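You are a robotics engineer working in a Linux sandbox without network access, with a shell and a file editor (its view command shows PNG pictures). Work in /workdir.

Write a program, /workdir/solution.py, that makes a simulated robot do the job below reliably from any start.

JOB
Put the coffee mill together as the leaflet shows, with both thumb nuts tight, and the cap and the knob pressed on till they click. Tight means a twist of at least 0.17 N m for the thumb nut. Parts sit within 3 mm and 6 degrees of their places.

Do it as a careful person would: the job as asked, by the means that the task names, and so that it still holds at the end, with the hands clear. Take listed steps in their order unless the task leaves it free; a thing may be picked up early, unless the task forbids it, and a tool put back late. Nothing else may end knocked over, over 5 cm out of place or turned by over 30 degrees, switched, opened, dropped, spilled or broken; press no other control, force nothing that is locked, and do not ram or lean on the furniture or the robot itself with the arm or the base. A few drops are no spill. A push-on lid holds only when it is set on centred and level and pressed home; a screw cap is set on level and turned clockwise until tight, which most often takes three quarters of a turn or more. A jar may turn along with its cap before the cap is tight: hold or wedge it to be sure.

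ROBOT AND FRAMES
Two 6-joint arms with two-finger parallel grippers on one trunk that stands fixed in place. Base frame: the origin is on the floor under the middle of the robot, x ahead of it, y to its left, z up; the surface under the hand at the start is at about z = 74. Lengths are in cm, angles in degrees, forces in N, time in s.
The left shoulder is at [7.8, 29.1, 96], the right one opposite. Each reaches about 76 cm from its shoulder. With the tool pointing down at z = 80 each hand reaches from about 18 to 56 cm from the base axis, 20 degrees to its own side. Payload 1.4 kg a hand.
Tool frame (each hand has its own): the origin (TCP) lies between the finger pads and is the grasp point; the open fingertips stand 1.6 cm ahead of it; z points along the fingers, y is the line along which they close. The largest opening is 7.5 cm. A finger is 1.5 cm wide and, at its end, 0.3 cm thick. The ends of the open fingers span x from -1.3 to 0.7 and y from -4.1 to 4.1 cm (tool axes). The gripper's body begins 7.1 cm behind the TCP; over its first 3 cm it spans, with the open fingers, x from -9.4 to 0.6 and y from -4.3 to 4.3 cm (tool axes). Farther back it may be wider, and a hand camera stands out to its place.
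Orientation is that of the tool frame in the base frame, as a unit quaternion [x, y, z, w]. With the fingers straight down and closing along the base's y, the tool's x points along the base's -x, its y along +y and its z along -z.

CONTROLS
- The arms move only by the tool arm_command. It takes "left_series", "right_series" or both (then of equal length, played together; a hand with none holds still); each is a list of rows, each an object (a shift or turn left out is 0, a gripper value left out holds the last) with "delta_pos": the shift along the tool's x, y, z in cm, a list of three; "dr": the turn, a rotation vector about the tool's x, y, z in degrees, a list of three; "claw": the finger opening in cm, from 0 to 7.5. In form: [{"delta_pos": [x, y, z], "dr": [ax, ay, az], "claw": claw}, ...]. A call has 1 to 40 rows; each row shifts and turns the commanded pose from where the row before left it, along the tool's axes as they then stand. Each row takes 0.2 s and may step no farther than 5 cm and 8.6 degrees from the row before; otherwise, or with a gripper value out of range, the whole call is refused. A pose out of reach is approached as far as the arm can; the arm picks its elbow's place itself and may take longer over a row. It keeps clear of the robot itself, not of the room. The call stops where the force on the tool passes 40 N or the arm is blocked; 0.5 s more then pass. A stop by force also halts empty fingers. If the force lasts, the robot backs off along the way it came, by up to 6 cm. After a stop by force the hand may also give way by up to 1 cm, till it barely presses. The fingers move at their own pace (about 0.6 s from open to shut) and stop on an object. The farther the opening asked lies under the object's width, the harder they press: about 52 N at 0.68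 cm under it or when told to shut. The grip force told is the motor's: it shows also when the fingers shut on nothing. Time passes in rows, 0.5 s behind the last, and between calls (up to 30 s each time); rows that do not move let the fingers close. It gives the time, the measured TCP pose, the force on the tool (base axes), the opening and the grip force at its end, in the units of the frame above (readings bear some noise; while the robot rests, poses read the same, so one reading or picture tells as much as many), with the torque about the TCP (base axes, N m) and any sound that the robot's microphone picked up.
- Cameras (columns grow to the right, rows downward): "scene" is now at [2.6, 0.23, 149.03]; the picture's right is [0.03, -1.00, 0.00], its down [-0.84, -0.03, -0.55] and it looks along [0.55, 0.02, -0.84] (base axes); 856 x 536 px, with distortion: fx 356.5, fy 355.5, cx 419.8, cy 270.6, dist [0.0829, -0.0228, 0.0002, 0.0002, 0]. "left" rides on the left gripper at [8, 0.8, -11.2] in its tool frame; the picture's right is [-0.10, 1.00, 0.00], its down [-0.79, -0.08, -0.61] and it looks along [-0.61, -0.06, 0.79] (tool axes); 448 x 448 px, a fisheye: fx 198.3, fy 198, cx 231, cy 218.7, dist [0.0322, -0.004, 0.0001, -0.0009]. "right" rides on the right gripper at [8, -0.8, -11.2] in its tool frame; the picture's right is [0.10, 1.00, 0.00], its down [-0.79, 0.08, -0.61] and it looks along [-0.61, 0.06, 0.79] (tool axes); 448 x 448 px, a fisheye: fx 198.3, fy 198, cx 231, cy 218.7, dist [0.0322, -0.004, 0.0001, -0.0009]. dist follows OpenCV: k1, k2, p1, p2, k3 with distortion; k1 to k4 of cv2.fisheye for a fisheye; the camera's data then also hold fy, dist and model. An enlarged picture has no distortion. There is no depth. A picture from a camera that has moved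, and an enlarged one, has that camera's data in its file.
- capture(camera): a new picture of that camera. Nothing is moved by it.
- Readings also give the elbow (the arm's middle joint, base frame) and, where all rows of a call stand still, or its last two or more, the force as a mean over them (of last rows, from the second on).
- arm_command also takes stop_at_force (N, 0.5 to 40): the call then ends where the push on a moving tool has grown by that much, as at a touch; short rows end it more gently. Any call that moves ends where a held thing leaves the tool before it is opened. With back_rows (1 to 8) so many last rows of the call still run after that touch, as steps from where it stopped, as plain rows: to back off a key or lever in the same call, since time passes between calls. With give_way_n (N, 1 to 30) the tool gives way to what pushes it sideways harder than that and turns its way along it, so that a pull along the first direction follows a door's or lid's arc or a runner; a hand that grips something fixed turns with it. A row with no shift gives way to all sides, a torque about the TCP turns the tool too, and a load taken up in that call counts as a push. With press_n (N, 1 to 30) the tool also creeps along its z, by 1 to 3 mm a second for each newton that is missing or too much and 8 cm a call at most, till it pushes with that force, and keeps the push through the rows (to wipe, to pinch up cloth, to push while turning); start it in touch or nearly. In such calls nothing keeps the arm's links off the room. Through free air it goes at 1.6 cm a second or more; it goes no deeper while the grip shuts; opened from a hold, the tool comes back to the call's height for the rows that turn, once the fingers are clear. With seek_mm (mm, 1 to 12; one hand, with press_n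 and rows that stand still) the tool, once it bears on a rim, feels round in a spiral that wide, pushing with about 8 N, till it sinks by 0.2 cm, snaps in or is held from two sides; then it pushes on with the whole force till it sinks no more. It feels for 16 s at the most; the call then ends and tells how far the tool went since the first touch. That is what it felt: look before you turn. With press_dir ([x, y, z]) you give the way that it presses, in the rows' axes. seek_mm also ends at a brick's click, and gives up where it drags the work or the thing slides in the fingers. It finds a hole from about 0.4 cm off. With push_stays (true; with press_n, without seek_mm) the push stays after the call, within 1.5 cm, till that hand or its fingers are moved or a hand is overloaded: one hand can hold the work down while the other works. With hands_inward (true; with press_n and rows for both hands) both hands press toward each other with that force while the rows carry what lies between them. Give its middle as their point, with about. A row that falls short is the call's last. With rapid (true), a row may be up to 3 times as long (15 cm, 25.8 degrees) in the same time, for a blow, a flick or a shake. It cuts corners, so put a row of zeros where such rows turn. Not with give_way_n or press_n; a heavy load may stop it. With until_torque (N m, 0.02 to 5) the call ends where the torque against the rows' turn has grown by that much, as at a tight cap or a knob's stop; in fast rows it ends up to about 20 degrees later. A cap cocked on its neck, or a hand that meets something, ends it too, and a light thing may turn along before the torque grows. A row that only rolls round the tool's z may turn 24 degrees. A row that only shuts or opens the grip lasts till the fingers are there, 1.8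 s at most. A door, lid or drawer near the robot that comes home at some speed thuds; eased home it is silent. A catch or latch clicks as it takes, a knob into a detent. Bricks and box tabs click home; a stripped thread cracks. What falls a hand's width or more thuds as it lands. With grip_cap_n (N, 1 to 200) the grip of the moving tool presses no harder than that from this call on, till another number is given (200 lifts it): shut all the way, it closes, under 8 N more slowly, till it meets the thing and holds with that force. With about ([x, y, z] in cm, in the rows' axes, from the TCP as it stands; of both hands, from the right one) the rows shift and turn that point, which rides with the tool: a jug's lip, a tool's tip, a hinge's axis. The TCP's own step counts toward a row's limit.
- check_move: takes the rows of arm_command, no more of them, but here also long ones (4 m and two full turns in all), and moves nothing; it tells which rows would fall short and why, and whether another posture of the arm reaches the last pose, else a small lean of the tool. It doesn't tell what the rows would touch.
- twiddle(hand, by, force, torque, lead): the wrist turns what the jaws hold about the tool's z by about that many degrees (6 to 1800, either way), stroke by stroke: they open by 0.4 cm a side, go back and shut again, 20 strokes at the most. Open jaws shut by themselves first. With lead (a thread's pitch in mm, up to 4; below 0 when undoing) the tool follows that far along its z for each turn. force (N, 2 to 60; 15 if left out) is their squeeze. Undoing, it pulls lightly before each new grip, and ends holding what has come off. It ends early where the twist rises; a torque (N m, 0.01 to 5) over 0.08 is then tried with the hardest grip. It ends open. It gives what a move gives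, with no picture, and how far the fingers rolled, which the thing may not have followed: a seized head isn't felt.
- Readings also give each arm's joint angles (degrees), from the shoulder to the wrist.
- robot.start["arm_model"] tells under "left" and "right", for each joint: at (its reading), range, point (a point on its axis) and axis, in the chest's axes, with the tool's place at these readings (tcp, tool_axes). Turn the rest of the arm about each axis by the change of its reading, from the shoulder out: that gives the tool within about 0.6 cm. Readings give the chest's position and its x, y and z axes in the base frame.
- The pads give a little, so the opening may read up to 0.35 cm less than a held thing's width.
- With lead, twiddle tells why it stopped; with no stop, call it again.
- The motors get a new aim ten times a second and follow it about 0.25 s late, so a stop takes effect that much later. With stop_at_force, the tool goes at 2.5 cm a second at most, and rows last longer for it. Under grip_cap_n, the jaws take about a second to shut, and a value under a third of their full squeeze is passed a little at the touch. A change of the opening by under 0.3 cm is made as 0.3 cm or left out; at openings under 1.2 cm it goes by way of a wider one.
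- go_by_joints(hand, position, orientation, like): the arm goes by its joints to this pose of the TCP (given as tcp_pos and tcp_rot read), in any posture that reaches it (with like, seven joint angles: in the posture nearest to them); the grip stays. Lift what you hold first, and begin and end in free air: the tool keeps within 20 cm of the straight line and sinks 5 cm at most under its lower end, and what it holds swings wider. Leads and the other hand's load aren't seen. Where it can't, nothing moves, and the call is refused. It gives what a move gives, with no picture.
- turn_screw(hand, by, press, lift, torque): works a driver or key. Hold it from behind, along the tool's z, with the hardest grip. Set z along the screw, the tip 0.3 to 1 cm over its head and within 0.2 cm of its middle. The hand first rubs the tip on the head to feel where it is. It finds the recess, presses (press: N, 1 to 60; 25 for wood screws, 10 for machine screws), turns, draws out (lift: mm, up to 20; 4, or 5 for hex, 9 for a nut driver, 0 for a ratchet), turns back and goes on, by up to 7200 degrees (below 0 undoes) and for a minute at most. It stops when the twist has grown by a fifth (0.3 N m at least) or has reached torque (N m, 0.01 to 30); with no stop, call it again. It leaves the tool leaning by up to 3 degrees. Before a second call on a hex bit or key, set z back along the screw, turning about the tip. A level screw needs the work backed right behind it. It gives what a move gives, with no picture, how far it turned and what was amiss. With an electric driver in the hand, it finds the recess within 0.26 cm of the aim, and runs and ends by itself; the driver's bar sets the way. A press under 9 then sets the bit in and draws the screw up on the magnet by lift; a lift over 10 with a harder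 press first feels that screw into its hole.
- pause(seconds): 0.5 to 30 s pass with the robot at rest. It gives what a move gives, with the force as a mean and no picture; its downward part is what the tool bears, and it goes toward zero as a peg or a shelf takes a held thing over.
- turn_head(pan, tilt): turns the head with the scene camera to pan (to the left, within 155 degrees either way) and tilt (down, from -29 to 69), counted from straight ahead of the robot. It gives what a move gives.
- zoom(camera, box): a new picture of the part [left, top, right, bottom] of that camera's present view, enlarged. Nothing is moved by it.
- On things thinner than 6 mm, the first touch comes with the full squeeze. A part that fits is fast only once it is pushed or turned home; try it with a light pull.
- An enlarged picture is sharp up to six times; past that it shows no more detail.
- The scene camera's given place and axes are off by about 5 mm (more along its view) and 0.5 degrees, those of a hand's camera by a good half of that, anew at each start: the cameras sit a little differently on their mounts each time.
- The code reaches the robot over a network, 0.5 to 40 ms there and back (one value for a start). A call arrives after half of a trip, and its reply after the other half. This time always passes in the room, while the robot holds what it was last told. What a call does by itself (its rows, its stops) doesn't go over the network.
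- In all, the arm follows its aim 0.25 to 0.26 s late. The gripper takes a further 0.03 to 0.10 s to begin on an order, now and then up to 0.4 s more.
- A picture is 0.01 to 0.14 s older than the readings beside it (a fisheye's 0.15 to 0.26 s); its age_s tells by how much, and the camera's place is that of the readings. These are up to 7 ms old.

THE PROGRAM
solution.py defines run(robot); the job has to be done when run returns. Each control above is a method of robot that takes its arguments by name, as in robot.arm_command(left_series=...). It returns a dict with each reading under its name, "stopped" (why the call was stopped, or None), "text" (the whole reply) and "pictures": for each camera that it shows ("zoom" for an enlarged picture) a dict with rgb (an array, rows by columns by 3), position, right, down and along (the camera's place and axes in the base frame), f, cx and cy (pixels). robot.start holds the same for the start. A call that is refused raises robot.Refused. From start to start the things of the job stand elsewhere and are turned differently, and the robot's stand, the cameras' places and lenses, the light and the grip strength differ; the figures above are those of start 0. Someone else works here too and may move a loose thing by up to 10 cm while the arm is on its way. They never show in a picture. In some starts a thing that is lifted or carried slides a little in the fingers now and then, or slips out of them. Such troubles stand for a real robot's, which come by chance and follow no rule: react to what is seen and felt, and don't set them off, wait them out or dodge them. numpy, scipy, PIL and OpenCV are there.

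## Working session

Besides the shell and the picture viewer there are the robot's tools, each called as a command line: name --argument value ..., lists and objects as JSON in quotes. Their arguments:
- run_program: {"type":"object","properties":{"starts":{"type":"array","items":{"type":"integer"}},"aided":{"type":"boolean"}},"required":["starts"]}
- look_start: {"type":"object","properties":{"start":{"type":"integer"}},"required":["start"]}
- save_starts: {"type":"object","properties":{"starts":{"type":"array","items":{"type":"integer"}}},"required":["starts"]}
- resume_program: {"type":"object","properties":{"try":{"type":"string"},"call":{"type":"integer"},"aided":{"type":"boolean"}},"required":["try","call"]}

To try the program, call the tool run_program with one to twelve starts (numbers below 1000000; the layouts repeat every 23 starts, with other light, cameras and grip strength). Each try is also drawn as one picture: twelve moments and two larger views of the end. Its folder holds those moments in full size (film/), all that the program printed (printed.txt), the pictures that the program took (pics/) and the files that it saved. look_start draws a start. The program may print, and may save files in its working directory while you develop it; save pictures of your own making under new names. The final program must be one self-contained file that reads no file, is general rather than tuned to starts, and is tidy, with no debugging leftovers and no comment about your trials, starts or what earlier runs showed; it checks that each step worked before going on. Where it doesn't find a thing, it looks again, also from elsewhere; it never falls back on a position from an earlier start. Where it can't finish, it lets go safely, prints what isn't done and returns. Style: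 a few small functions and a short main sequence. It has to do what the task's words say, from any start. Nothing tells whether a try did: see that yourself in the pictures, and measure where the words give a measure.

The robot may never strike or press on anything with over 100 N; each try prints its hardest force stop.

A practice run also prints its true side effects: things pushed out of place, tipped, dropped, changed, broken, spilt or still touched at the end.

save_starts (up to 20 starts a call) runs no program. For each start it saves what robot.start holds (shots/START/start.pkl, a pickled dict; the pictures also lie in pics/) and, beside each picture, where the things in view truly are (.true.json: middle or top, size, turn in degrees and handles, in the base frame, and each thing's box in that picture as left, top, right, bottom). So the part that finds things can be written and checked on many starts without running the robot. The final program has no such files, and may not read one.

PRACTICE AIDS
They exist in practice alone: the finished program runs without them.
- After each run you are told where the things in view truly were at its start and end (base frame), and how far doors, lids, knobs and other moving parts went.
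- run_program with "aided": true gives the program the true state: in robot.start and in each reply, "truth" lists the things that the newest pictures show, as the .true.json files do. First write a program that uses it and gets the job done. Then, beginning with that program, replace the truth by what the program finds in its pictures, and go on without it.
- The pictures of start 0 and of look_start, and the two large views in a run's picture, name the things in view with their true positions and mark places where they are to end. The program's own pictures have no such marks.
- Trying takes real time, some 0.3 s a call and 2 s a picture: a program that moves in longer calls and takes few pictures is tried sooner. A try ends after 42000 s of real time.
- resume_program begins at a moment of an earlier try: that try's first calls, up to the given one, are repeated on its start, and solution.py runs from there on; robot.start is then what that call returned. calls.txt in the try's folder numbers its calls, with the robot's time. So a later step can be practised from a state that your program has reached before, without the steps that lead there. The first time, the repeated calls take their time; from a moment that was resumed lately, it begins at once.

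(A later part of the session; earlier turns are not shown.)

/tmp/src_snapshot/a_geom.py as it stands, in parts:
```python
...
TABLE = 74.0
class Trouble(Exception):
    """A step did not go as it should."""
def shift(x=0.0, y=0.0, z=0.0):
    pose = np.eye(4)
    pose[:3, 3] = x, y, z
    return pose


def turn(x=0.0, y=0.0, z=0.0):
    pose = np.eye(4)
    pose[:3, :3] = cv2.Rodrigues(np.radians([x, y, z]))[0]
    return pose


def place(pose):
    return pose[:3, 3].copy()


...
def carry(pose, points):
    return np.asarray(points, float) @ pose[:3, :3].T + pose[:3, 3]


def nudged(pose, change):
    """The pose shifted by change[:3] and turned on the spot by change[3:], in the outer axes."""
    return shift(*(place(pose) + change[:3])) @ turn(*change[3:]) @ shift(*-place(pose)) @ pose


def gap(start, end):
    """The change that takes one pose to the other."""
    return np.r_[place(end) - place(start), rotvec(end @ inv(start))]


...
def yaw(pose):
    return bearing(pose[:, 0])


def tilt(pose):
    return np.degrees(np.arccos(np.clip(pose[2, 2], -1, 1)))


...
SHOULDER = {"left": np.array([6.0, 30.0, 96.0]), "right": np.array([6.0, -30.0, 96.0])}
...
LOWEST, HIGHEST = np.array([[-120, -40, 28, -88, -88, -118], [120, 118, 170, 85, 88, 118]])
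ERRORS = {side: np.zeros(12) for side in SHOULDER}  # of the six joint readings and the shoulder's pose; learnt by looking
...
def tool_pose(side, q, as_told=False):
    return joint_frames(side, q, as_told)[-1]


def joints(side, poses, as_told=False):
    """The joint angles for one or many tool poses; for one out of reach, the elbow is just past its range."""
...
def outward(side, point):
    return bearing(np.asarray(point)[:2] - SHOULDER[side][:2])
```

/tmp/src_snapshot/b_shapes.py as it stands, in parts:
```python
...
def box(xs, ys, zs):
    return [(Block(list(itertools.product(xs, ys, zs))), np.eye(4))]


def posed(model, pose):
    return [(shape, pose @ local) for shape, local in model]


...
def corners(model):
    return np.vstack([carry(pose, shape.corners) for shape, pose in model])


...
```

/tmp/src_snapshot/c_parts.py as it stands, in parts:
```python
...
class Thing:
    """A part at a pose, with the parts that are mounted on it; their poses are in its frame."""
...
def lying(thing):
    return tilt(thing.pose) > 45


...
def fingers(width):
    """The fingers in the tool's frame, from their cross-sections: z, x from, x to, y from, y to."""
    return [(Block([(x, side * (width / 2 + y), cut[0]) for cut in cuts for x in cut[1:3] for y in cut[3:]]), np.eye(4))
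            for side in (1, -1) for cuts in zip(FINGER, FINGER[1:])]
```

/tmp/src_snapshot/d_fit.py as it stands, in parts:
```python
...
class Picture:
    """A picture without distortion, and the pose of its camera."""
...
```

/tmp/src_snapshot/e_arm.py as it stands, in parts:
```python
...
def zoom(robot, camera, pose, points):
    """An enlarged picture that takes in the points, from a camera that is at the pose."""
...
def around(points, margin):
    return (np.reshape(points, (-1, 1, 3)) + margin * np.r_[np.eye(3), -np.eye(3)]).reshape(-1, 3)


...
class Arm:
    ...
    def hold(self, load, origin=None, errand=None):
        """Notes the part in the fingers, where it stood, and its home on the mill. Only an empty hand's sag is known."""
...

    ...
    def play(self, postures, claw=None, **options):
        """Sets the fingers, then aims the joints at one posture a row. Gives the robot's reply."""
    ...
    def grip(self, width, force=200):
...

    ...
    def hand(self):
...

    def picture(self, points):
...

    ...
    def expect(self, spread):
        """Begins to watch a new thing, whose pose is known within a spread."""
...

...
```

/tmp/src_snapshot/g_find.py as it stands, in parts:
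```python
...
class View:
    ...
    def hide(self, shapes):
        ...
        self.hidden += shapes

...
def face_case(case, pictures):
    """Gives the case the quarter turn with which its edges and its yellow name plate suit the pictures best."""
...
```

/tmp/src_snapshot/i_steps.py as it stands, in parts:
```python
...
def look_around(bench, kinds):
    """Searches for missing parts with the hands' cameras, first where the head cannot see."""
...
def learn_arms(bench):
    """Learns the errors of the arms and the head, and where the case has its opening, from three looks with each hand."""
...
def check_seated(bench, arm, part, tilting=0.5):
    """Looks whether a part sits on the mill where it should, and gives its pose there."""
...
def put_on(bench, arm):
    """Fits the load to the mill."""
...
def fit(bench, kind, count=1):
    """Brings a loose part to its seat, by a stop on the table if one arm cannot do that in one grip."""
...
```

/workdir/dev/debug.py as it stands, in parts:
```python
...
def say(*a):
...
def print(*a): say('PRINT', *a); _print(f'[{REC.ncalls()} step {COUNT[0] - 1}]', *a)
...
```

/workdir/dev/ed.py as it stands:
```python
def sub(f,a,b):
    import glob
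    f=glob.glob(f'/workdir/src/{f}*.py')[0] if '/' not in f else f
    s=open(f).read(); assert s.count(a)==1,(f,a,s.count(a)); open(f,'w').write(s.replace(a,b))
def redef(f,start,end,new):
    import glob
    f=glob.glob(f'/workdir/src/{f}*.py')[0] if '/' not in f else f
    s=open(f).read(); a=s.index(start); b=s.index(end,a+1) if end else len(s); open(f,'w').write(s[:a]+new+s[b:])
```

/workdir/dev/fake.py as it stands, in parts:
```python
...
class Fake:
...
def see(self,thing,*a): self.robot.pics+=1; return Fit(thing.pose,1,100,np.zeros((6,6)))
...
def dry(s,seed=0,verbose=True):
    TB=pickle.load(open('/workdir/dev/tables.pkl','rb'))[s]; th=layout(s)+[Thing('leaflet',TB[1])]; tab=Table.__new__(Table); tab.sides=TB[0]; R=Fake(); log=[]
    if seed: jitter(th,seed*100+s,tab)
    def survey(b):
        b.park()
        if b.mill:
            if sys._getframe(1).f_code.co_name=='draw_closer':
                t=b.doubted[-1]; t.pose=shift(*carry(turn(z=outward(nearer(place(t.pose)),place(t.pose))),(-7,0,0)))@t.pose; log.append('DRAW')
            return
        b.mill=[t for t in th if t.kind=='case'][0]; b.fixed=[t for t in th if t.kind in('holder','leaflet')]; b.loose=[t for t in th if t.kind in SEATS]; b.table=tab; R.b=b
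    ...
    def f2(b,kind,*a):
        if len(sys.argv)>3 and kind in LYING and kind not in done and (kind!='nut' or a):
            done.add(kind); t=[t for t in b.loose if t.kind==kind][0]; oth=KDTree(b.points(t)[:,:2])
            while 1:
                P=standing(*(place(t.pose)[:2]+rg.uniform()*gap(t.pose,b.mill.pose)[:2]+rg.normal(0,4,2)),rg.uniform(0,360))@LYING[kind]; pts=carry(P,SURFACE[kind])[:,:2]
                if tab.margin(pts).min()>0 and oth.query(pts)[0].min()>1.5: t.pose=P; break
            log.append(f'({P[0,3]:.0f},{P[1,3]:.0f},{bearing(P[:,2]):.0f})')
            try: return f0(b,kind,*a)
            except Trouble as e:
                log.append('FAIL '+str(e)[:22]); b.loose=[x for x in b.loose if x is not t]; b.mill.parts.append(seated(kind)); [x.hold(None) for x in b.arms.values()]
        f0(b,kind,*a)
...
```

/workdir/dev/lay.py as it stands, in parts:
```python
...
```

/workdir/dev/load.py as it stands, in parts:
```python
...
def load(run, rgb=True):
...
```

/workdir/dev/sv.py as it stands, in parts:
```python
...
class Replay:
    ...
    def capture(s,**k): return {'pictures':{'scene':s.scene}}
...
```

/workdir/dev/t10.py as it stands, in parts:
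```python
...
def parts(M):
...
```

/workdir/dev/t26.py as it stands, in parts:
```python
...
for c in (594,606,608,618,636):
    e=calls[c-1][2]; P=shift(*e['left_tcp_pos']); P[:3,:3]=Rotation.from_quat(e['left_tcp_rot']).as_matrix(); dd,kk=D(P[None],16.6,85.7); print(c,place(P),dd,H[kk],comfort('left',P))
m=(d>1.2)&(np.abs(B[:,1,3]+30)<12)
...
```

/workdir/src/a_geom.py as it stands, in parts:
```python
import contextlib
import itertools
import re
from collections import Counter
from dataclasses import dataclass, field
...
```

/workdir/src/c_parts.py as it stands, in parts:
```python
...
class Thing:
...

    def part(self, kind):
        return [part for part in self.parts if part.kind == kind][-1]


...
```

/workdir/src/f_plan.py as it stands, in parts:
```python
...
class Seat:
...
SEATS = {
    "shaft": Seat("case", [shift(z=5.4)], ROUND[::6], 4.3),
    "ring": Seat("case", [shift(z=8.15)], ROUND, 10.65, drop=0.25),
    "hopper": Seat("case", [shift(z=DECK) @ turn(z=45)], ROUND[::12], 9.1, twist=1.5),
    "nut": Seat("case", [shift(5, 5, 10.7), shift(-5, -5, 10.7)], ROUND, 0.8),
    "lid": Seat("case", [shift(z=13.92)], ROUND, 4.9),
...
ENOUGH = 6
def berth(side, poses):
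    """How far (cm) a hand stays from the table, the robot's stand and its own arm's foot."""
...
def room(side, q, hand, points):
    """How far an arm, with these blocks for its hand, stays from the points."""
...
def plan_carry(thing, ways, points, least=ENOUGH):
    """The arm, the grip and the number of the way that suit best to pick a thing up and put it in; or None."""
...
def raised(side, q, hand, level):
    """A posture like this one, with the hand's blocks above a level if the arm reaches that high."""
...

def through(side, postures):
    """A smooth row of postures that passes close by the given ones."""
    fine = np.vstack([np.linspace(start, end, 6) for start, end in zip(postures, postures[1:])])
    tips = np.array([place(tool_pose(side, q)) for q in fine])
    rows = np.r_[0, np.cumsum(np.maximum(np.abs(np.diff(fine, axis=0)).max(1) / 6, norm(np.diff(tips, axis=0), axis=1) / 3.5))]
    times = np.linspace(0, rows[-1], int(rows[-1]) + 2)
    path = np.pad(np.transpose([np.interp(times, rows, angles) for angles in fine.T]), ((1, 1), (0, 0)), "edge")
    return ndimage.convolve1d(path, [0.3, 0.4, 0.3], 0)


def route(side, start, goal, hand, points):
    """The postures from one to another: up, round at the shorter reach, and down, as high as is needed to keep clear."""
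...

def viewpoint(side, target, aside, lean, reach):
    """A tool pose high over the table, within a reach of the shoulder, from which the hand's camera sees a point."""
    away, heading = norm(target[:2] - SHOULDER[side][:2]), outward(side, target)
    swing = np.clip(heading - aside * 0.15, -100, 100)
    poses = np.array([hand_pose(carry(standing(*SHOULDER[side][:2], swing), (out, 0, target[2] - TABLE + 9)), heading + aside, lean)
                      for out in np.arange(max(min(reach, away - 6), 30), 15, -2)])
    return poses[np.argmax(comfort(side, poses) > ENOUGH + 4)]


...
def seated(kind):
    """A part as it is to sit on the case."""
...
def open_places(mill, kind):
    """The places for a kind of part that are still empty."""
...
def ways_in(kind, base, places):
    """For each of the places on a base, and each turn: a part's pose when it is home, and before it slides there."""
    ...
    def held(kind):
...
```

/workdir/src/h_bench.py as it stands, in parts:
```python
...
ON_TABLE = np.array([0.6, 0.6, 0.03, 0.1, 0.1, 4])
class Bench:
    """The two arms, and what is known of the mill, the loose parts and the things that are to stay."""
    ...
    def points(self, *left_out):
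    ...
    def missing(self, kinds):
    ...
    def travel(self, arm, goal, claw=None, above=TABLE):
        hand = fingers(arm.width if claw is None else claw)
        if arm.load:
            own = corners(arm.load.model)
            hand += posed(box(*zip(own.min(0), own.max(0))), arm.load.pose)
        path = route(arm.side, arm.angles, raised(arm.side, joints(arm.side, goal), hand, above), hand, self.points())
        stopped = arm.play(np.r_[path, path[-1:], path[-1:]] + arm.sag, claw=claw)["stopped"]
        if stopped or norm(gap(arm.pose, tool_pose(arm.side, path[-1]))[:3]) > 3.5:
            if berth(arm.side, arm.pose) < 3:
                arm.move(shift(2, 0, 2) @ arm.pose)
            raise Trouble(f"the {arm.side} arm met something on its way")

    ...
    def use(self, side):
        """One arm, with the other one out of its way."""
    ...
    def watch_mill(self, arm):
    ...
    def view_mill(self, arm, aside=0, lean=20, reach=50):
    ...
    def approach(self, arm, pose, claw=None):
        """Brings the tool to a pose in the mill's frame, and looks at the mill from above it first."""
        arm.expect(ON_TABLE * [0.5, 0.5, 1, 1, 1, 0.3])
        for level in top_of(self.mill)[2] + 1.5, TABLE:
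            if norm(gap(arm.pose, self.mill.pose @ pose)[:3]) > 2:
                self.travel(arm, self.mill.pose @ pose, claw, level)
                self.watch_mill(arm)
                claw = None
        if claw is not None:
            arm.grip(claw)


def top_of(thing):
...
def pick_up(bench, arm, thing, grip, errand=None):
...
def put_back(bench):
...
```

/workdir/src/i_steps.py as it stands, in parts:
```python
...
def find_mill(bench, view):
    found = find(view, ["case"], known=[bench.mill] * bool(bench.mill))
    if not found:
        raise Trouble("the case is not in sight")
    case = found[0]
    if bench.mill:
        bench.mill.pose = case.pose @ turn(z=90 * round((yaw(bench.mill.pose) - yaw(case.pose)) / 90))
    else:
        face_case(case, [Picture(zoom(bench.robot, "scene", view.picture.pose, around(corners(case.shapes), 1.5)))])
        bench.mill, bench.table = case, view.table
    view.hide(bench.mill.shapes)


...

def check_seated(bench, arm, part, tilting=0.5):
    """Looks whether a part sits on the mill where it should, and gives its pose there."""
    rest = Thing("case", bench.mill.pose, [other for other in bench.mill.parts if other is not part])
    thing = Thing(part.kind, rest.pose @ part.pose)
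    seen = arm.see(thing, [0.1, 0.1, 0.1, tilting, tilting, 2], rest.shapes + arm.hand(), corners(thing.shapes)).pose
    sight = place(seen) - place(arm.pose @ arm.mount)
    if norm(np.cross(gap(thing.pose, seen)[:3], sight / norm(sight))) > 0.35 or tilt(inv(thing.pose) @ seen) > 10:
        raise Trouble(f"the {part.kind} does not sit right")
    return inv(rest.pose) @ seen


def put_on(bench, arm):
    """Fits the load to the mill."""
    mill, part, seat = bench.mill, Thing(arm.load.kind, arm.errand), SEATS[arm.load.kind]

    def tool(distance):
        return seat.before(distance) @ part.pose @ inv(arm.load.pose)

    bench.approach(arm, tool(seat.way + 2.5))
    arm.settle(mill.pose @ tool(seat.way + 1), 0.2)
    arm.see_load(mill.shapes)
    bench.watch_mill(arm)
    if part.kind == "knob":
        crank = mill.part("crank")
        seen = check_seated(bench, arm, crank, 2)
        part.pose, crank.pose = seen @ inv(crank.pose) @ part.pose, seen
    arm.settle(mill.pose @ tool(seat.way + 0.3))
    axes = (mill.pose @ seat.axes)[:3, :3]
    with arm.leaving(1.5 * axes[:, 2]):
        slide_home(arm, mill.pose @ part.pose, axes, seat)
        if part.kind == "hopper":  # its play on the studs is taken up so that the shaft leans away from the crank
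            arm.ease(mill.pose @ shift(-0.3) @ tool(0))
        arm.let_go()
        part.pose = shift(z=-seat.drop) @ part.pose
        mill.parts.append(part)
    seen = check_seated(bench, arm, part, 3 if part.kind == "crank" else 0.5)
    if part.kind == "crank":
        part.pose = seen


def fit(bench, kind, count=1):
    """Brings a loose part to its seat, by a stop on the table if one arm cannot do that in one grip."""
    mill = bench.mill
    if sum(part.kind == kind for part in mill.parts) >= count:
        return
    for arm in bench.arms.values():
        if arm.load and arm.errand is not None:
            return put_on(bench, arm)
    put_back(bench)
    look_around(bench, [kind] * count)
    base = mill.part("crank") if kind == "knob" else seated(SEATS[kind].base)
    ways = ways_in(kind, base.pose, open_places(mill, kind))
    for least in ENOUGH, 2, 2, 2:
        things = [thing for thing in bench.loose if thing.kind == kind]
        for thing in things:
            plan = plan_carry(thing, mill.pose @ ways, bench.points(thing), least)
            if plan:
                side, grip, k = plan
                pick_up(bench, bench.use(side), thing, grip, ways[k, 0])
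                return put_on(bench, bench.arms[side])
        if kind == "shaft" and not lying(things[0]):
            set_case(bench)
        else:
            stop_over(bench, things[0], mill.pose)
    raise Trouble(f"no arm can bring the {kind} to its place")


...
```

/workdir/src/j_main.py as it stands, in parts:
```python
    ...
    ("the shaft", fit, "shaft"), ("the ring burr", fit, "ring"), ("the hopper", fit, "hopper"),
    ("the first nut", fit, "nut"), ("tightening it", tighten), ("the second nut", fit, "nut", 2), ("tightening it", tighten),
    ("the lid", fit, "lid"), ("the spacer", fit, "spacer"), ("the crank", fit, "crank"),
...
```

```bash
cd /workdir; cat > /tmp/e.py <<'E'
import sys; sys.path.insert(0,'/workdir/dev')
from ed import *
redef('i_','''    case = found[0]''','''    view.hide(bench.mill.shapes)''','''    case, period = found[0], 90
    if not bench.mill or not bench.mill.parts:
        case, period = Thing("case", case.pose), 180
        face_case(case, [Picture(zoom(bench.robot, "scene", view.picture.pose, around(corners(case.shapes), 1.5)), None)])
    if bench.mill:
        bench.mill.pose = case.pose @ turn(z=period * round((yaw(bench.mill.pose) - yaw(case.pose)) / period))
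    else:
        bench.mill, bench.table = case, view.table
''')
sub('i_',', 1.5)), None)])',', 1.5)))])')
redef('i_','def check_seated','def put_on','''def check_seated(bench, arm, part, tilting=0.5):
    """Looks whether a part sits on the mill where it should, and gives its pose there."""
    for _ in range(3):
        rest = Thing("case", bench.mill.pose, [other for other in bench.mill.parts if other is not part])
        thing = Thing(part.kind, rest.pose @ part.pose)
        seen = arm.see(thing, [0.1, 0.1, 0.1, tilting, tilting, 2], rest.shapes + arm.hand(), corners(thing.shapes)).pose
        sight = place(seen) - place(arm.pose @ arm.mount)
        aside = norm(np.cross(gap(thing.pose, seen)[:3], sight / norm(sight)))
        if aside < (0.55 if part.kind == "drawer" else 0.35) and tilt(inv(thing.pose) @ seen) < 10:
            return inv(rest.pose) @ seen
        bench.watch_mill(arm)
    raise Trouble(f"the {part.kind} does not sit right")


def look_for(bench, part):
    """Searches for a part that the head does not see: first on its seat, then all over the table."""
    for side in SHOULDER:
        with contextlib.suppress(Trouble):
            arm = bench.use(side)
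            arm.expect(ON_TABLE)
            bench.view_mill(arm)
            check_seated(bench, arm, part)
            return bench.mill.parts.append(part)
    look_around(bench, [part.kind] * (bench.mill.count(part.kind) + 1))


''')
sub('i_','''        part.pose = shift(z=-seat.drop) @ part.pose
        mill.parts.append(part)
    seen = check_seated(bench, arm, part, 3 if part.kind == "crank" else 0.5)
    if part.kind == "crank":
        part.pose = seen
''','''    part.pose = shift(z=-seat.drop) @ part.pose
    seen = check_seated(bench, arm, part, 3 if part.kind == "crank" else 0.5)
    mill.parts.append(Thing(part.kind, seen) if part.kind == "crank" else part)
''')
redef('i_','def fit(','        things = [thing for thing in bench.loose if thing.kind == kind]','''def fit(bench, kind):
    """Brings a loose part to its seat, by a stop on the table if one arm cannot do that in one grip."""
    mill, count = bench.mill, bench.mill.count(kind) + 1
    for arm in bench.arms.values():
        if arm.load and arm.errand is not None:
            return put_on(bench, arm)
    put_back(bench)
    base = mill.part("crank") if kind == "knob" else seated(SEATS[kind].base)
    ways = ways_in(kind, base.pose, open_places(mill, kind))
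    for least in ENOUGH, 2, 2, 2:
        if bench.missing([kind] * count):
            look_for(bench, Thing(kind, shift(z=-SEATS[kind].drop) @ ways[0, 0]))
        if mill.count(kind) == count:
            return
''')
sub('j_','fit, "nut", 2)','fit, "nut")')
sub('c_','''    def part(self, kind):''','''    def count(self, kind):
        return sum(part.kind == kind for part in self.parts)

    def part(self, kind):''')
E
python /tmp/e.py; sed -i "s/(kind!='nut' or a)/(kind!='nut' or b.mill.count('nut'))/" dev/fake.py
cat > tmp/drops.py <<'E'

def _run(robot):
    global BENCH
    BENCH = b = Bench(robot); survey(b); learn_arms(b); rng = np.random.default_rng(int(abs(robot.start['left_tcp_pos'][0]) * 100)); t0 = time.time(); n = Counter()
    for rnd in range(5):
        for kind in 'nut', 'cap', 'knob', 'spacer', 'nut', 'ring', 'lid', 'crank', 'hopper', 'drawer', 'shaft':
            if time.time() - t0 > 3000: return
            try:
                things = [t for t in b.loose if t.kind == kind]; rng.shuffle(things)
                plans = [(t, plan_carry(t, [[t.pose]], b.points(t)) or plan_carry(t, [[t.pose]], b.points(t), 1)) for t in things]; plans = [p for p in plans if p[1]]
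                if not plans or n[kind] > 1: say('DROP no plan', kind, len(things)); continue
                thing, (side, grip, _) = plans[0]; arm = b.use(side); was = lying(thing); pick_up(b, arm, thing, grip)
                goal = viewpoint(side, top_of(b.mill) + [0, 0, 3], 0, 20, 50); own = corners(arm.load.model)
                path = route(side, arm.angles, joints(side, goal), fingers(arm.width) + posed(box(*zip(own.min(0), own.max(0))), arm.load.pose), b.points())
                far = [k for k, q in enumerate(path) if norm((place(tool_pose(side, q)) - place(b.mill.pose))[:2]) > 13]
                k = int(rng.integers(2, max(3, min(max(far + [3]), 16)))); P = tool_pose(side, path[k]) @ arm.load.pose
                arm.play(path[:k + 1] + arm.sag); arm.hold(None); arm.grip(arm.width + 1.2); robot.pause(seconds=2)
                survey(b)
                tr = [t for t in robot.capture(camera='scene')['truth'] if t['name'].split()[-1].replace('burr', 'ring') == kind]
                say('DROP', kind, 'lying' * was, 'from', place(P).round(), '->', [(t['centre'], t.get('tilt'), t['yaw']) for t in tr], 'found', [(place(t.pose).round(1).tolist(), round(tilt(t.pose))) for t in b.loose if t.kind == kind])
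            except Trouble as e:
                say('DROP trouble', kind, e); n[kind] += 1
                with contextlib.suppress(Trouble): put_back(b)
                with contextlib.suppress(Trouble): survey(b)
E
python dev/mk.py extra=tmp/drops.py
```

```text
(no output)
```

run_program --starts '[0,5,8,11]' --aided true

```text
start 0: the program ran to its end; ended at 172 s after 60 calls; force stops 0; side effects: none; picture: runs/033_start0/film.png
truly, at the start (base frame, cm): coffee mill case middle [55.6, 2.8, 79.7], turned -83.0 degrees; burr shaft middle [58.6, -10.3, 81.7], turned -109.0 degrees; ring burr middle [43.5, -20.0, 75.4], turned -13.0 degrees; bean hopper middle [51.5, 20.0, 76.3], turned 2.0 degrees; hopper lid middle [42.6, 33.9, 74.8], turned -73.0 degrees; steel spacer middle [38.2, -31.6, 74.5], turned -56.0 degrees; mill crank middle [47.5, -32.6, 75.0], turned -61.0 degrees; grounds drawer middle [37.8, 13.1, 76.2], turned 178.0 degrees; thumb nut middle [62.9, 32.6, 74.7], turned 46.0 degrees; thumb nut middle [38.9, 24.4, 74.7], turned -173.0 degrees; shaft cap middle [51.3, -23.8, 74.9], turned -151.0 degrees; crank knob middle [50.6, -17.6, 75.7], turned -29.0 degrees; shaft holder middle [58.6, -10.3, 75.0], turned -109.0 degrees
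truly, at the end (base frame, cm): coffee mill case middle [55.6, 2.8, 79.7], turned -83.0 degrees; burr shaft middle [58.6, -10.3, 81.7], turned -109.0 degrees; ring burr middle [43.5, -20.0, 75.4], turned -13.0 degrees; bean hopper middle [51.5, 20.0, 76.3], turned 2.0 degrees; hopper lid middle [42.6, 33.9, 74.8], turned -73.0 degrees; steel spacer middle [38.2, -31.6, 74.5], turned -56.0 degrees; mill crank middle [47.5, -32.6, 75.0], turned -61.0 degrees; grounds drawer middle [37.8, 13.1, 76.2], turned 178.0 degrees; thumb nut middle [51.5, 20.0, 78.8], turned 31.0 degrees; thumb nut middle [38.9, 24.4, 74.7], turned -173.0 degrees; shaft cap middle [51.3, -23.8, 74.9], turned -151.0 degrees; crank knob middle [50.6, -17.6, 75.7], turned -29.0 degrees
[60 step -1] Traceback (most recent call last):
  File "solution.py", line 1916, in run
    try: _run(REC)
         ~~~~^^^^^
  File "solution.py", line 1944, in _run
    say('DROP', kind, 'lying' * was, 'from', place(P).round(), '->', [(t['centre'], t.get('tilt'), t['yaw']) for t in tr], 'found', [(place(t.pose).round(1).tolist(), round(tilt(t.pose))) for t in b.loose if t.kind == kind])
                      ~~~~~~~~^~~~~
TypeError: can't multiply sequence by non-int of type 'numpy.bool'

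real 216 cpu 65 pics 34 feels 0

start 5: the program ran to its end; ended at 230 s after 76 calls; force stops 0; side effects: none; picture: runs/033_start5/film.png
truly, at the start (base frame, cm): coffee mill case middle [42.5, -28.0, 79.7], turned -3.0 degrees; burr shaft middle [50.0, -43.8, 81.7], turned -72.0 degrees; ring burr middle [58.8, -55.0, 75.4], turned -96.0 degrees; bean hopper middle [51.7, -1.5, 76.3], turned -3.0 degrees; hopper lid middle [47.6, 11.6, 74.8], turned 109.0 degrees; steel spacer middle [31.7, -35.9, 74.5], turned -28.0 degrees; mill crank middle [55.5, -18.5, 75.0], turned -86.0 degrees; grounds drawer middle [26.4, -23.7, 76.2], turned -48.0 degrees; thumb nut middle [38.8, -14.0, 74.7], turned -111.0 degrees; thumb nut middle [32.3, 7.3, 74.7], turned 175.0 degrees; shaft cap middle [32.2, -69.0, 74.9], turned -146.0 degrees; crank knob middle [32.3, -62.0, 75.7], turned 76.0 degrees; shaft holder middle [50.0, -43.8, 75.0], turned -72.0 degrees
truly, at the end (base frame, cm): coffee mill case middle [42.5, -28.0, 79.7], turned -3.0 degrees; burr shaft middle [50.0, -43.8, 81.7], turned -72.0 degrees; ring burr middle [58.8, -55.0, 75.4], turned -96.0 degrees; bean hopper middle [51.7, -1.5, 76.3], turned -3.0 degrees; hopper lid middle [47.6, 11.6, 74.8], turned 109.0 degrees; steel spacer middle [31.7, -35.9, 74.5], turned -28.0 degrees; mill crank middle [55.5, -18.5, 75.0], turned -86.0 degrees; grounds drawer middle [26.4, -23.7, 76.2], turned -48.0 degrees; thumb nut middle [38.8, -14.0, 74.7], turned -111.0 degrees; thumb nut middle [39.8, 4.9, 74.7], turned 175.0 degrees; shaft cap middle [25.6, -53.7, 74.9], turned -137.0 degrees; crank knob middle [32.3, -62.0, 75.7], turned 76.0 degrees
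[76 step -1] Traceback (most recent call last):
  File "solution.py", line 1916, in run
    try: _run(REC)
         ~~~~^^^^^
  File "solution.py", line 1944, in _run
    say('DROP', kind, 'lying' * was, 'from', place(P).round(), '->', [(t['centre'], t.get('tilt'), t['yaw']) for t in tr], 'found', [(place(t.pose).round(1).tolist(), round(tilt(t.pose))) for t in b.loose if t.kind == kind])
                      ~~~~~~~~^~~~~
TypeError: can't multiply sequence by non-int of type 'numpy.bool'

real 295 cpu 118 pics 45 feels 0

start 8: the program ran to its end; ended at 171 s after 60 calls; force stops 0; side effects: mill nut1 on the floor; picture: runs/033_start8/film.png
truly, at the start (base frame, cm): coffee mill case middle [54.9, -3.6, 79.7], turned -110.0 degrees; burr shaft middle [63.8, -19.1, 81.7], turned -102.0 degrees; ring burr middle [36.4, 5.2, 75.4], turned -82.0 degrees; bean hopper middle [53.9, 17.7, 76.3], turned 134.0 degrees; hopper lid middle [54.1, 42.9, 74.8], turned 122.0 degrees; steel spacer middle [37.6, -2.1, 74.5], turned 161.0 degrees; mill crank middle [48.1, -17.4, 75.0], turned -169.0 degrees; grounds drawer middle [38.9, 41.7, 76.2], turned -11.0 degrees; thumb nut middle [37.2, 14.4, 74.7], turned 33.0 degrees; thumb nut middle [35.8, 22.3, 74.7], turned 159.0 degrees; shaft cap middle [36.1, -27.2, 74.9], turned -101.0 degrees; crank knob middle [49.8, -34.9, 75.7], turned 116.0 degrees
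truly, at the end (base frame, cm): coffee mill case middle [54.9, -3.6, 79.7], turned -110.0 degrees; burr shaft middle [63.8, -19.1, 81.7], turned -102.0 degrees; ring burr middle [36.4, 5.2, 75.4], turned -82.0 degrees; bean hopper middle [53.9, 17.7, 76.3], turned 134.0 degrees; hopper lid middle [54.1, 42.9, 74.8], turned 122.0 degrees; steel spacer middle [37.6, -2.1, 74.5], turned 161.0 degrees; mill crank middle [48.1, -17.4, 75.0], turned -169.0 degrees; grounds drawer middle [38.9, 41.7, 76.2], turned -11.0 degrees; thumb nut middle [37.2, 14.4, 74.7], turned 33.0 degrees; thumb nut middle [-114.2, 104.9, 1.1], turned -47.0 degrees; shaft cap middle [36.1, -27.2, 74.9], turned -101.0 degrees; crank knob middle [49.8, -34.9, 75.7], turned 116.0 degrees
[60 step -1] Traceback (most recent call last):
  File "solution.py", line 1916, in run
    try: _run(REC)
         ~~~~^^^^^
  File "solution.py", line 1944, in _run
    say('DROP', kind, 'lying' * was, 'from', place(P).round(), '->', [(t['centre'], t.get('tilt'), t['yaw']) for t in tr], 'found', [(place(t.pose).round(1).tolist(), round(tilt(t.pose))) for t in b.loose if t.kind == kind])
                      ~~~~~~~~^~~~~
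TypeError: can't multiply sequence by non-int of type 'numpy.bool'

real 195 cpu 65 pics 34 feels 0

start 11: the program ran to its end; ended at 174 s after 60 calls; force stops 0; side effects: mill nut0 on the floor; picture: runs/033_start11/film.png
truly, at the start (base frame, cm): coffee mill case middle [44.3, -28.1, 79.7], turned -92.0 degrees; burr shaft middle [52.7, -6.1, 81.7], turned -62.0 degrees; ring burr middle [44.3, 2.1, 75.4], turned -32.0 degrees; bean hopper middle [33.3, 15.3, 76.3], turned 80.0 degrees; hopper lid middle [39.1, 29.3, 74.8], turned -166.0 degrees; steel spacer middle [36.4, 0.4, 74.5], turned 124.0 degrees; mill crank middle [31.7, -11.7, 75.0], turned -84.0 degrees; grounds drawer middle [29.0, 40.9, 76.2], turned -118.0 degrees; thumb nut middle [26.8, 30.5, 74.7], turned -88.0 degrees; thumb nut middle [49.7, 38.8, 74.7], turned 159.0 degrees; shaft cap middle [49.6, 15.2, 74.9], turned -8.0 degrees; crank knob middle [28.8, -31.9, 75.7], turned -6.0 degrees; shaft holder middle [52.7, -6.1, 75.0], turned -62.0 degrees
truly, at the end (base frame, cm): coffee mill case middle [44.3, -28.1, 79.7], turned -92.0 degrees; burr shaft middle [52.7, -6.1, 81.7], turned -62.0 degrees; ring burr middle [44.3, 2.1, 75.4], turned -32.0 degrees; bean hopper middle [33.3, 15.3, 76.3], turned 80.0 degrees; hopper lid middle [39.1, 29.3, 74.8], turned -166.0 degrees; steel spacer middle [36.4, 0.4, 74.5], turned 124.0 degrees; mill crank middle [31.7, -11.7, 75.0], turned -84.0 degrees; grounds drawer middle [29.0, 40.9, 76.2], turned -118.0 degrees; thumb nut middle [-1.1, 126.3, 1.1], turned -3.0 degrees; thumb nut middle [49.7, 38.8, 74.7], turned 159.0 degrees; shaft cap middle [49.6, 15.2, 74.9], turned -8.0 degrees; crank knob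 middle [28.8, -31.9, 75.7], turned -6.0 degrees
[60 step -1] Traceback (most recent call last):
  File "solution.py", line 1916, in run
    try: _run(REC)
         ~~~~^^^^^
  File "solution.py", line 1944, in _run
    say('DROP', kind, 'lying' * was, 'from', place(P).round(), '->', [(t['centre'], t.get('tilt'), t['yaw']) for t in tr], 'found', [(place(t.pose).round(1).tolist(), round(tilt(t.pose))) for t in b.loose if t.kind == kind])
                      ~~~~~~~~^~~~~
TypeError: can't multiply sequence by non-int of type 'numpy.bool'

real 212 cpu 73 pics 35 feels 0
```

```bash
cd /workdir/dev; cat > t29.py <<'E'
from lay import *
for run,stop in (('033_start0',0),('033_start5',0),('033_start8',0),('033_start11',0),('027_start2',1),('029_start7',1)):
    log=pickle.load(open(f'/workdir/runs/{run}/log.pkl','rb')); held=None
    for i,(n,kw,e) in enumerate(log):
        if n=='note' and kw.get('who')=='see_load': held=(kw['side'],inv(kw['tool'])@kw['fit'],kw['thing'][0],place(kw['fit'])); ERRORS[kw['side']][:len(kw.get('errors',[]))]=kw.get('errors',[])
        if n=='arm_command' and held and held[0]+'_series' in kw and (('left the tool' in e['text']) if stop else True):
            s=held[0]; P=shift(*e[s+'_tcp_pos']); P[:3,:3]=Rotation.from_quat(e[s+'_tcp_rot']).as_matrix(); P=tool_pose(s,joints(s,P,True))@held[1]
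            after=[t for m in log[i:] for t in m[2].get('truth',[]) if held[2] in t['name'] and m[0]=='capture'][:2]
            print(run,held[2],'from',held[3].round(),'at',place(P).round(1),'tilt',round(tilt(P)),'w',e[s+'_grip_width'],[(t['centre'],t.get('tilt')) for t in after]); held=None
E
python t29.py; grep -E "DROP|PRINT|pick" ../runs/033_start5/log.txt | cut -c1-150 | head
```

```text
033_start0 nut from [63. 33. 77.] at [52.2 20.  96.7] tilt 16 w 2.21 [([51.5, 20.0, 78.8], 29), ([38.9, 24.4, 74.7], 0)]
033_start5 cap from [ 32. -69.  78.] at [ 26.1 -54.   96.9] tilt 1 w 1.47 [([25.6, -53.7, 74.9], 0), ([25.6, -53.7, 74.9], 0)]
033_start8 nut from [35. 23. 78.] at [42.7 13.  86. ] tilt 5 w 2.24 [([37.2, 14.4, 74.7], 0), ([-114.2, 104.9, 1.1], 90)]
033_start11 nut from [27. 30. 78.] at [25.2 27.1 94.9] tilt 6 w 2.27 [([-1.1, 126.3, 1.1], 90), ([49.7, 38.8, 74.7], 0)]
027_start2 spacer from [ 67. -24.  77.] at [53.8 -8.1 95.4] tilt 0 w 0.0 [([74.2, -15.2, 74.8], 90), ([74.2, -15.2, 74.8], 90)]
029_start7 ring from [47. -7. 77.] at [47.9 -6.1 87.7] tilt 2 w 0.0 [([46.3, -11.7, 75.4], 0), ([36.5, 8.3, 83.3], 0)]
[39 104s] pick left nut [32.31  7.24 74.00] lean 20 w 2.35 q [-39.00  27.00 123.00  17.00  20.00  64.00]
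[43 120s] DROP trouble nut the nut is not where it should be
[54 137s] pick right cap [ 32.49 -68.99  74.00] lean 20 w 1.57 q [-54.00  48.00  89.00  25.00   3.00   5.00]
[76 198s] PRINT Traceback (most recent call last):
    say('DROP', kind, 'lying' * was, 'from', place(P).round(), '->', [(t['centre'], t.get('tilt'), t['yaw']) for t in tr], 'found', [(place(t.pose).ro
```

```bash
cd /workdir; cp -r src old/src_v4; cat > /tmp/e.py <<'E'
import sys; sys.path.insert(0,'/workdir/dev')
from ed import *
sub('a_','import contextlib\n','import contextlib\nimport functools\nimport heapq\n')
redef('f_','def through','def viewpoint','''def through(side, postures, pace):
    """A smooth row of postures, so many cm apart, that passes close by the given ones."""
    tips = np.array([place(tool_pose(side, q)) for q in postures])
    ways = np.r_[0, np.cumsum(np.maximum(np.abs(np.diff(postures, axis=0)).max(1) / 2, norm(np.diff(tips, axis=0), axis=1)))]
    stops = np.linspace(0, ways[-1], int(ways[-1] / pace) + 2)
    path = np.pad(np.transpose([np.interp(stops, ways, angles) for angles in np.transpose(postures)]), ((1, 3), (0, 0)), "edge")
    return ndimage.convolve1d(path, [0.3, 0.4, 0.3], 0)


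def cheapest_path(end, sizes, toll):
    """The cells of a grid, from its origin to an end, with the least sum of toll times way (A*); or None."""
    queue, done = [(0, 0, [(0, 0, 0)])], set()
    while queue:
        _, cost, path = heapq.heappop(queue)
        if path[-1] == end:
            return path
        if path[-1] not in done:
            done.add(path[-1])
            for step in itertools.product((0, 1), (-1, 0, 1), (-1, 0, 1)):
                cell = tuple(map(sum, zip(path[-1], step)))
                if cell not in done and cell[0] <= end[0] and toll(*cell) < np.inf:
                    total = cost + toll(*cell) * norm(sizes * step)
                    heapq.heappush(queue, (total + 2 * norm(sizes * cell - sizes * end), total, [*path, cell]))


def route(side, start, goal, hand, points, loaded):
    """Postures from one to another that keep clear by rising or drawing in. A load goes upright, low and slowly."""
    def posture(k, inward, rise):
        q, up = np.linspace(start, goal, count + 1)[k], np.linspace(first[2], last[2] - [0, 0, 0, 2 * rises], count + 1)[k]
        pose = tool_pose(side, q)
        righting = loaded * np.degrees(np.cross(pose[:3, :3] @ up[:3], [0, 0, 1]))
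        way = carry(turn(z=q[0]), (-3.5 * inward, 0, up[3] + 2 * rise - pose[2, 3]))
        return joints(side, nudged(pose, np.r_[way, righting]))

    @functools.cache
    def toll(k, inward, rise):
        if not (-2 <= inward <= 6 and TABLE < first[2, 3] + 2 * rise < max(first[2, 3], last[2, 3], TABLE + 32) + 4):
            return np.inf
        wanted = posture(k, inward, rise)
        q = wanted.clip(LOWEST + 2, HIGHEST - 2)
        height, free_room = spare(q)
        dislike = height / 3 + norm(q - wanted) if loaded else max(9 - height, 0) / 2
        return 1 + 4 * (3 - free_room)**2 + dislike if free_room > least else np.inf

    def spare(q):
        pose = tool_pose(side, q)
        height = carry(pose, outermost)[:, 2].min() - TABLE
        return height, min(room(side, q, hand, points), berth(side, pose), height)

    first, last, outermost = tool_pose(side, start), tool_pose(side, goal), corners(hand)
    count, rises = len(through(side, np.linspace(start, goal, 8), 3.5)) - 5, round((last[2, 3] - first[2, 3]) / 2)
    least = min(spare(start)[1], spare(goal)[1], 1) - 0.2
    path = cheapest_path((count, 0, rises), np.array([3.5, 3.5, 2]), toll)
    if not path:
        raise Trouble(f"the {side} arm finds no free way")
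    between = [posture(*cell).clip(LOWEST + 2, HIGHEST - 2) for cell in path[1:-1]]
    return through(side, [start, *between, goal], 1.5 if loaded else 3.2)


''')
redef('h_','        path = route(','        if stopped or','''        goal = raised(arm.side, joints(arm.side, goal), hand, above)
        path = route(arm.side, arm.angles, goal, hand, self.points(), bool(arm.load))
        stopped = arm.play(path + arm.sag, claw=claw)["stopped"]
''')
sub('h_','tool_pose(arm.side, path[-1])','tool_pose(arm.side, goal)')
sub('h_','for level in top_of(self.mill)[2] + 1.5, TABLE:','for level in min(top_of(self.mill)[2] + 1.5, TABLE + pose[2, 3] + 4), TABLE:')
E
python /tmp/e.py; cd dev; cat > t30.py <<'E'
import sys; sys.argv=sys.argv[:1]
from fake import *
r0=lay.route; S=[]
def r(side,start,goal,hand,points,loaded):
    t=time.time(); p=r0(side,start,goal,hand,points,loaded); t=time.time()-t
    P=[tool_pose(side,q) for q in p]; h=[carry(x,corners(hand))[:,2].min()-TABLE for x in P]; sp=[room(side,q,hand,points) for q in p]
    tl=max(np.degrees(np.arccos(min(1,x[2,:3]@P[0][2,:3]))) for x in P)
    S.append(t)
    if loaded or min(sp)<min(sp[0],sp[-1])-.8 or t>1.5: print(side[0],loaded,f't {t:.1f} rows {len(p)} room {sp[0]:.1f} {min(sp):.1f} {sp[-1]:.1f} tilt {tl:.0f} h',*np.round(h[::3]).astype(int))
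    return p
lay.route=r; dry(0); print(len(S),sum(S))
E
OMP_NUM_THREADS=1 python t30.py
```

```text
l False t 1.7 rows 31 room 3.0 3.0 3.0 tilt 5 h 20 20 20 20 20 20 22 23 25 26 26
r True t 5.7 rows 69 room 3.0 2.5 3.0 tilt 0 h 6 5 4 4 4 4 4 4 4 5 6 6 6 6 6 6 6 6 5 4 4 4 4
l False t 1.8 rows 30 room 3.0 3.0 3.0 tilt 12 h 14 16 18 18 20 21 22 24 27 26
r True t 3.4 rows 21 room 3.0 2.5 3.0 tilt 0 h 8 8 10 12 13 13 13
r True t 6.7 rows 27 room 2.9 1.7 2.6 tilt 0 h 4 4 7 9 13 15 19 21 21
r False t 1.6 rows 31 room 3.0 3.0 3.0 tilt 0 h 22 22 22 22 22 22 22 24 26 26 26
l True t 4.9 rows 27 room 3.0 1.7 2.6 tilt 0 h 4 7 11 14 17 20 21 21 21
l True t 6.6 rows 33 room 3.0 2.5 3.0 tilt 0 h 4 4 4 4 4 6 8 12 15 18 20
l True t 1.0 rows 10 room 3.0 1.5 1.6 tilt 0 h 20 18 14 14
l True t 6.6 rows 43 room 3.0 2.5 3.0 tilt 0 h 4 4 4 4 6 8 11 13 14 16 17 18 19 20 20
l True t 1.0 rows 10 room 3.0 1.5 1.5 tilt 0 h 20 18 14 14
l False t 1.8 rows 38 room 1.2 1.2 3.0 tilt 15 h 14 15 18 20 20 20 20 20 22 23 24 27 26
r False t 1.8 rows 8 room 3.0 0.5 0.5 tilt 0 h 18 15 13
r False t 1.5 rows 29 room 1.2 1.2 3.0 tilt 5 h 14 16 18 19 20 22 23 24 27 26
l True t 7.8 rows 38 room 3.0 1.7 2.6 tilt 0 h 4 4 4 4 6 9 13 15 17 20 21 21 21
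r True t 8.3 rows 40 room 3.0 1.8 2.5 tilt 0 h 4 4 4 4 4 6 8 11 15 17 19 20 21 21
r True t 7.8 rows 34 room 3.0 1.6 2.5 tilt 0 h 5 4 3 5 8 11 13 16 19 20 21 21
r True t 7.3 rows 31 room 3.0 2.3 2.6 tilt 0 h 5 6 7 7 9 11 14 18 20 21 21
r False t 1.6 rows 31 room 1.0 1.0 3.0 tilt 7 h 21 23 23 23 23 23 23 24 26 26 26
l False t 2.4 rows 30 room 3.0 1.4 1.4 tilt 6 h 26 28 28 28 26 26 24 23 22 22
r True t 9.6 rows 45 room 3.0 2.0 2.7 tilt 0 h 5 4 3 3 3 3 5 7 11 14 16 19 20 21 21
r False t 2.0 rows 9 room 3.0 1.3 1.6 tilt 0 h 23 18 12
r True t 3.6 rows 34 room 3.0 2.0 2.0 tilt 0 h 6 5 4 4 4 4 4 4 4 6 8 8
r True t 0.5 rows 10 room 2.0 1.8 1.8 tilt 0 h 8 5 2 1
r False t 1.9 rows 8 room 3.0 1.0 1.0 tilt 0 h 8 5 2
0 0 [40.  2.] 20 Rdrawer> Lslide Rshaft Rring Lhopper Lnut Lnut Llid Rspacer Rcrank Rcap Rknob Rdrawer | sim 1192 calls 424 pics 113 cpu 139 []
57 123.11251997947693
```

```bash
cd /workdir; cat > /tmp/e.py <<'E'
import sys; sys.path.insert(0,'/workdir/dev')
from ed import *
f='/workdir/tmp/drops.py'
sub(f,"'lying' * was","'lying' * int(was)")
sub(f,"arm.load.pose), b.points())","arm.load.pose), b.points(), True)")
sub(f,"goal = viewpoint(side, top_of(b.mill) + [0, 0, 3], 0, 20, 50);","goal = shift(*(top_of(b.mill) + [0, 0, 10] - place(arm.pose))) @ arm.pose; goal = nudged(goal, np.r_[0, 0, 0, 0, 0, outward(side, place(goal)) - outward(side, place(arm.pose))]); goal = tool_pose(side, joints(side, goal).clip(LOWEST + 5, HIGHEST - 5));")
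sub(f,"[:2]) > 13]","[:2]) > 10]")
sub(f,"min(max(far + [3]), 16)","max(far + [3])")
sub(f,"arm.play(path[:k + 1] + arm.sag); arm.hold(None); arm.grip(arm.width + 1.2); robot.pause(seconds=2)","""arm.hold(None); k0 = max(k - 30, 0); k0 and arm.play(path[:k0]); cmd = robot.arm_command
                def slip(**kw): kw[side + '_series'][k - k0]['claw'] = min(arm.width + 1.2, 7.5); return cmd(**kw)
                robot.arm_command = slip; arm.play(path[k0:k + 4]); del robot.arm_command; robot.pause(seconds=2)""")
sub('f_','total + 2 * norm','total + 3 * norm')
E
python /tmp/e.py; python dev/mk.py extra=tmp/drops.py
```

```text
(no output)
```

run_program --starts '[8,11]' --aided true

```text
start 8: the program ran to its end; ended at 1994 s after 609 calls; force stops 0; side effects: mill crank on the floor; mill nut1 on the floor; picture: runs/034_start8/film.png
truly, at the start (base frame, cm): coffee mill case middle [54.9, -3.6, 79.7], turned -110.0 degrees; burr shaft middle [63.8, -19.1, 81.7], turned -102.0 degrees; ring burr middle [36.4, 5.2, 75.4], turned -82.0 degrees; bean hopper middle [53.9, 17.7, 76.3], turned 134.0 degrees; hopper lid middle [54.1, 42.9, 74.8], turned 122.0 degrees; steel spacer middle [37.6, -2.1, 74.5], turned 161.0 degrees; mill crank middle [48.1, -17.4, 75.0], turned -169.0 degrees; grounds drawer middle [38.9, 41.7, 76.2], turned -11.0 degrees; thumb nut middle [37.2, 14.4, 74.7], turned 33.0 degrees; thumb nut middle [35.8, 22.3, 74.7], turned 159.0 degrees; shaft cap middle [36.1, -27.2, 74.9], turned -101.0 degrees; crank knob middle [49.8, -34.9, 75.7], turned 116.0 degrees
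truly, at the end (base frame, cm): coffee mill case middle [54.9, -3.6, 79.7], turned -110.0 degrees; burr shaft middle [63.5, -3.3, 74.9], turned -51.0 degrees; ring burr middle [46.3, 2.7, 75.4], turned -80.0 degrees; bean hopper middle [49.2, 13.6, 76.3], turned 117.0 degrees; hopper lid middle [57.7, 7.2, 74.8], turned 112.0 degrees; steel spacer middle [40.0, -7.3, 74.5], turned 156.0 degrees; mill crank middle [19.9, -20.1, 3.4], turned -40.0 degrees; grounds drawer middle [40.0, 25.6, 77.0], turned 67.0 degrees; thumb nut middle [46.5, 2.7, 75.9], turned -78.0 degrees; thumb nut middle [78.9, -29.0, 1.1], turned -109.0 degrees; shaft cap middle [32.9, -23.0, 74.8], turned -78.0 degrees; crank knob middle [40.0, -10.2, 75.4], turned 119.0 degrees
real 2626 cpu 1237 pics 363 feels 0

start 11: the program ran to its end; ended at 2393 s after 765 calls; force stops 0; side effects: mill knob on the floor; mill cap on the floor; picture: runs/034_start11/film.png
truly, at the start (base frame, cm): coffee mill case middle [44.3, -28.1, 79.7], turned -92.0 degrees; burr shaft middle [52.7, -6.1, 81.7], turned -62.0 degrees; ring burr middle [44.3, 2.1, 75.4], turned -32.0 degrees; bean hopper middle [33.3, 15.3, 76.3], turned 80.0 degrees; hopper lid middle [39.1, 29.3, 74.8], turned -166.0 degrees; steel spacer middle [36.4, 0.4, 74.5], turned 124.0 degrees; mill crank middle [31.7, -11.7, 75.0], turned -84.0 degrees; grounds drawer middle [29.0, 40.9, 76.2], turned -118.0 degrees; thumb nut middle [26.8, 30.5, 74.7], turned -88.0 degrees; thumb nut middle [49.7, 38.8, 74.7], turned 159.0 degrees; shaft cap middle [49.6, 15.2, 74.9], turned -8.0 degrees; crank knob middle [28.8, -31.9, 75.7], turned -6.0 degrees; shaft holder middle [52.7, -6.1, 75.0], turned -62.0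 degrees
truly, at the end (base frame, cm): 
real 3127 cpu 1429 pics 418 feels 0
```

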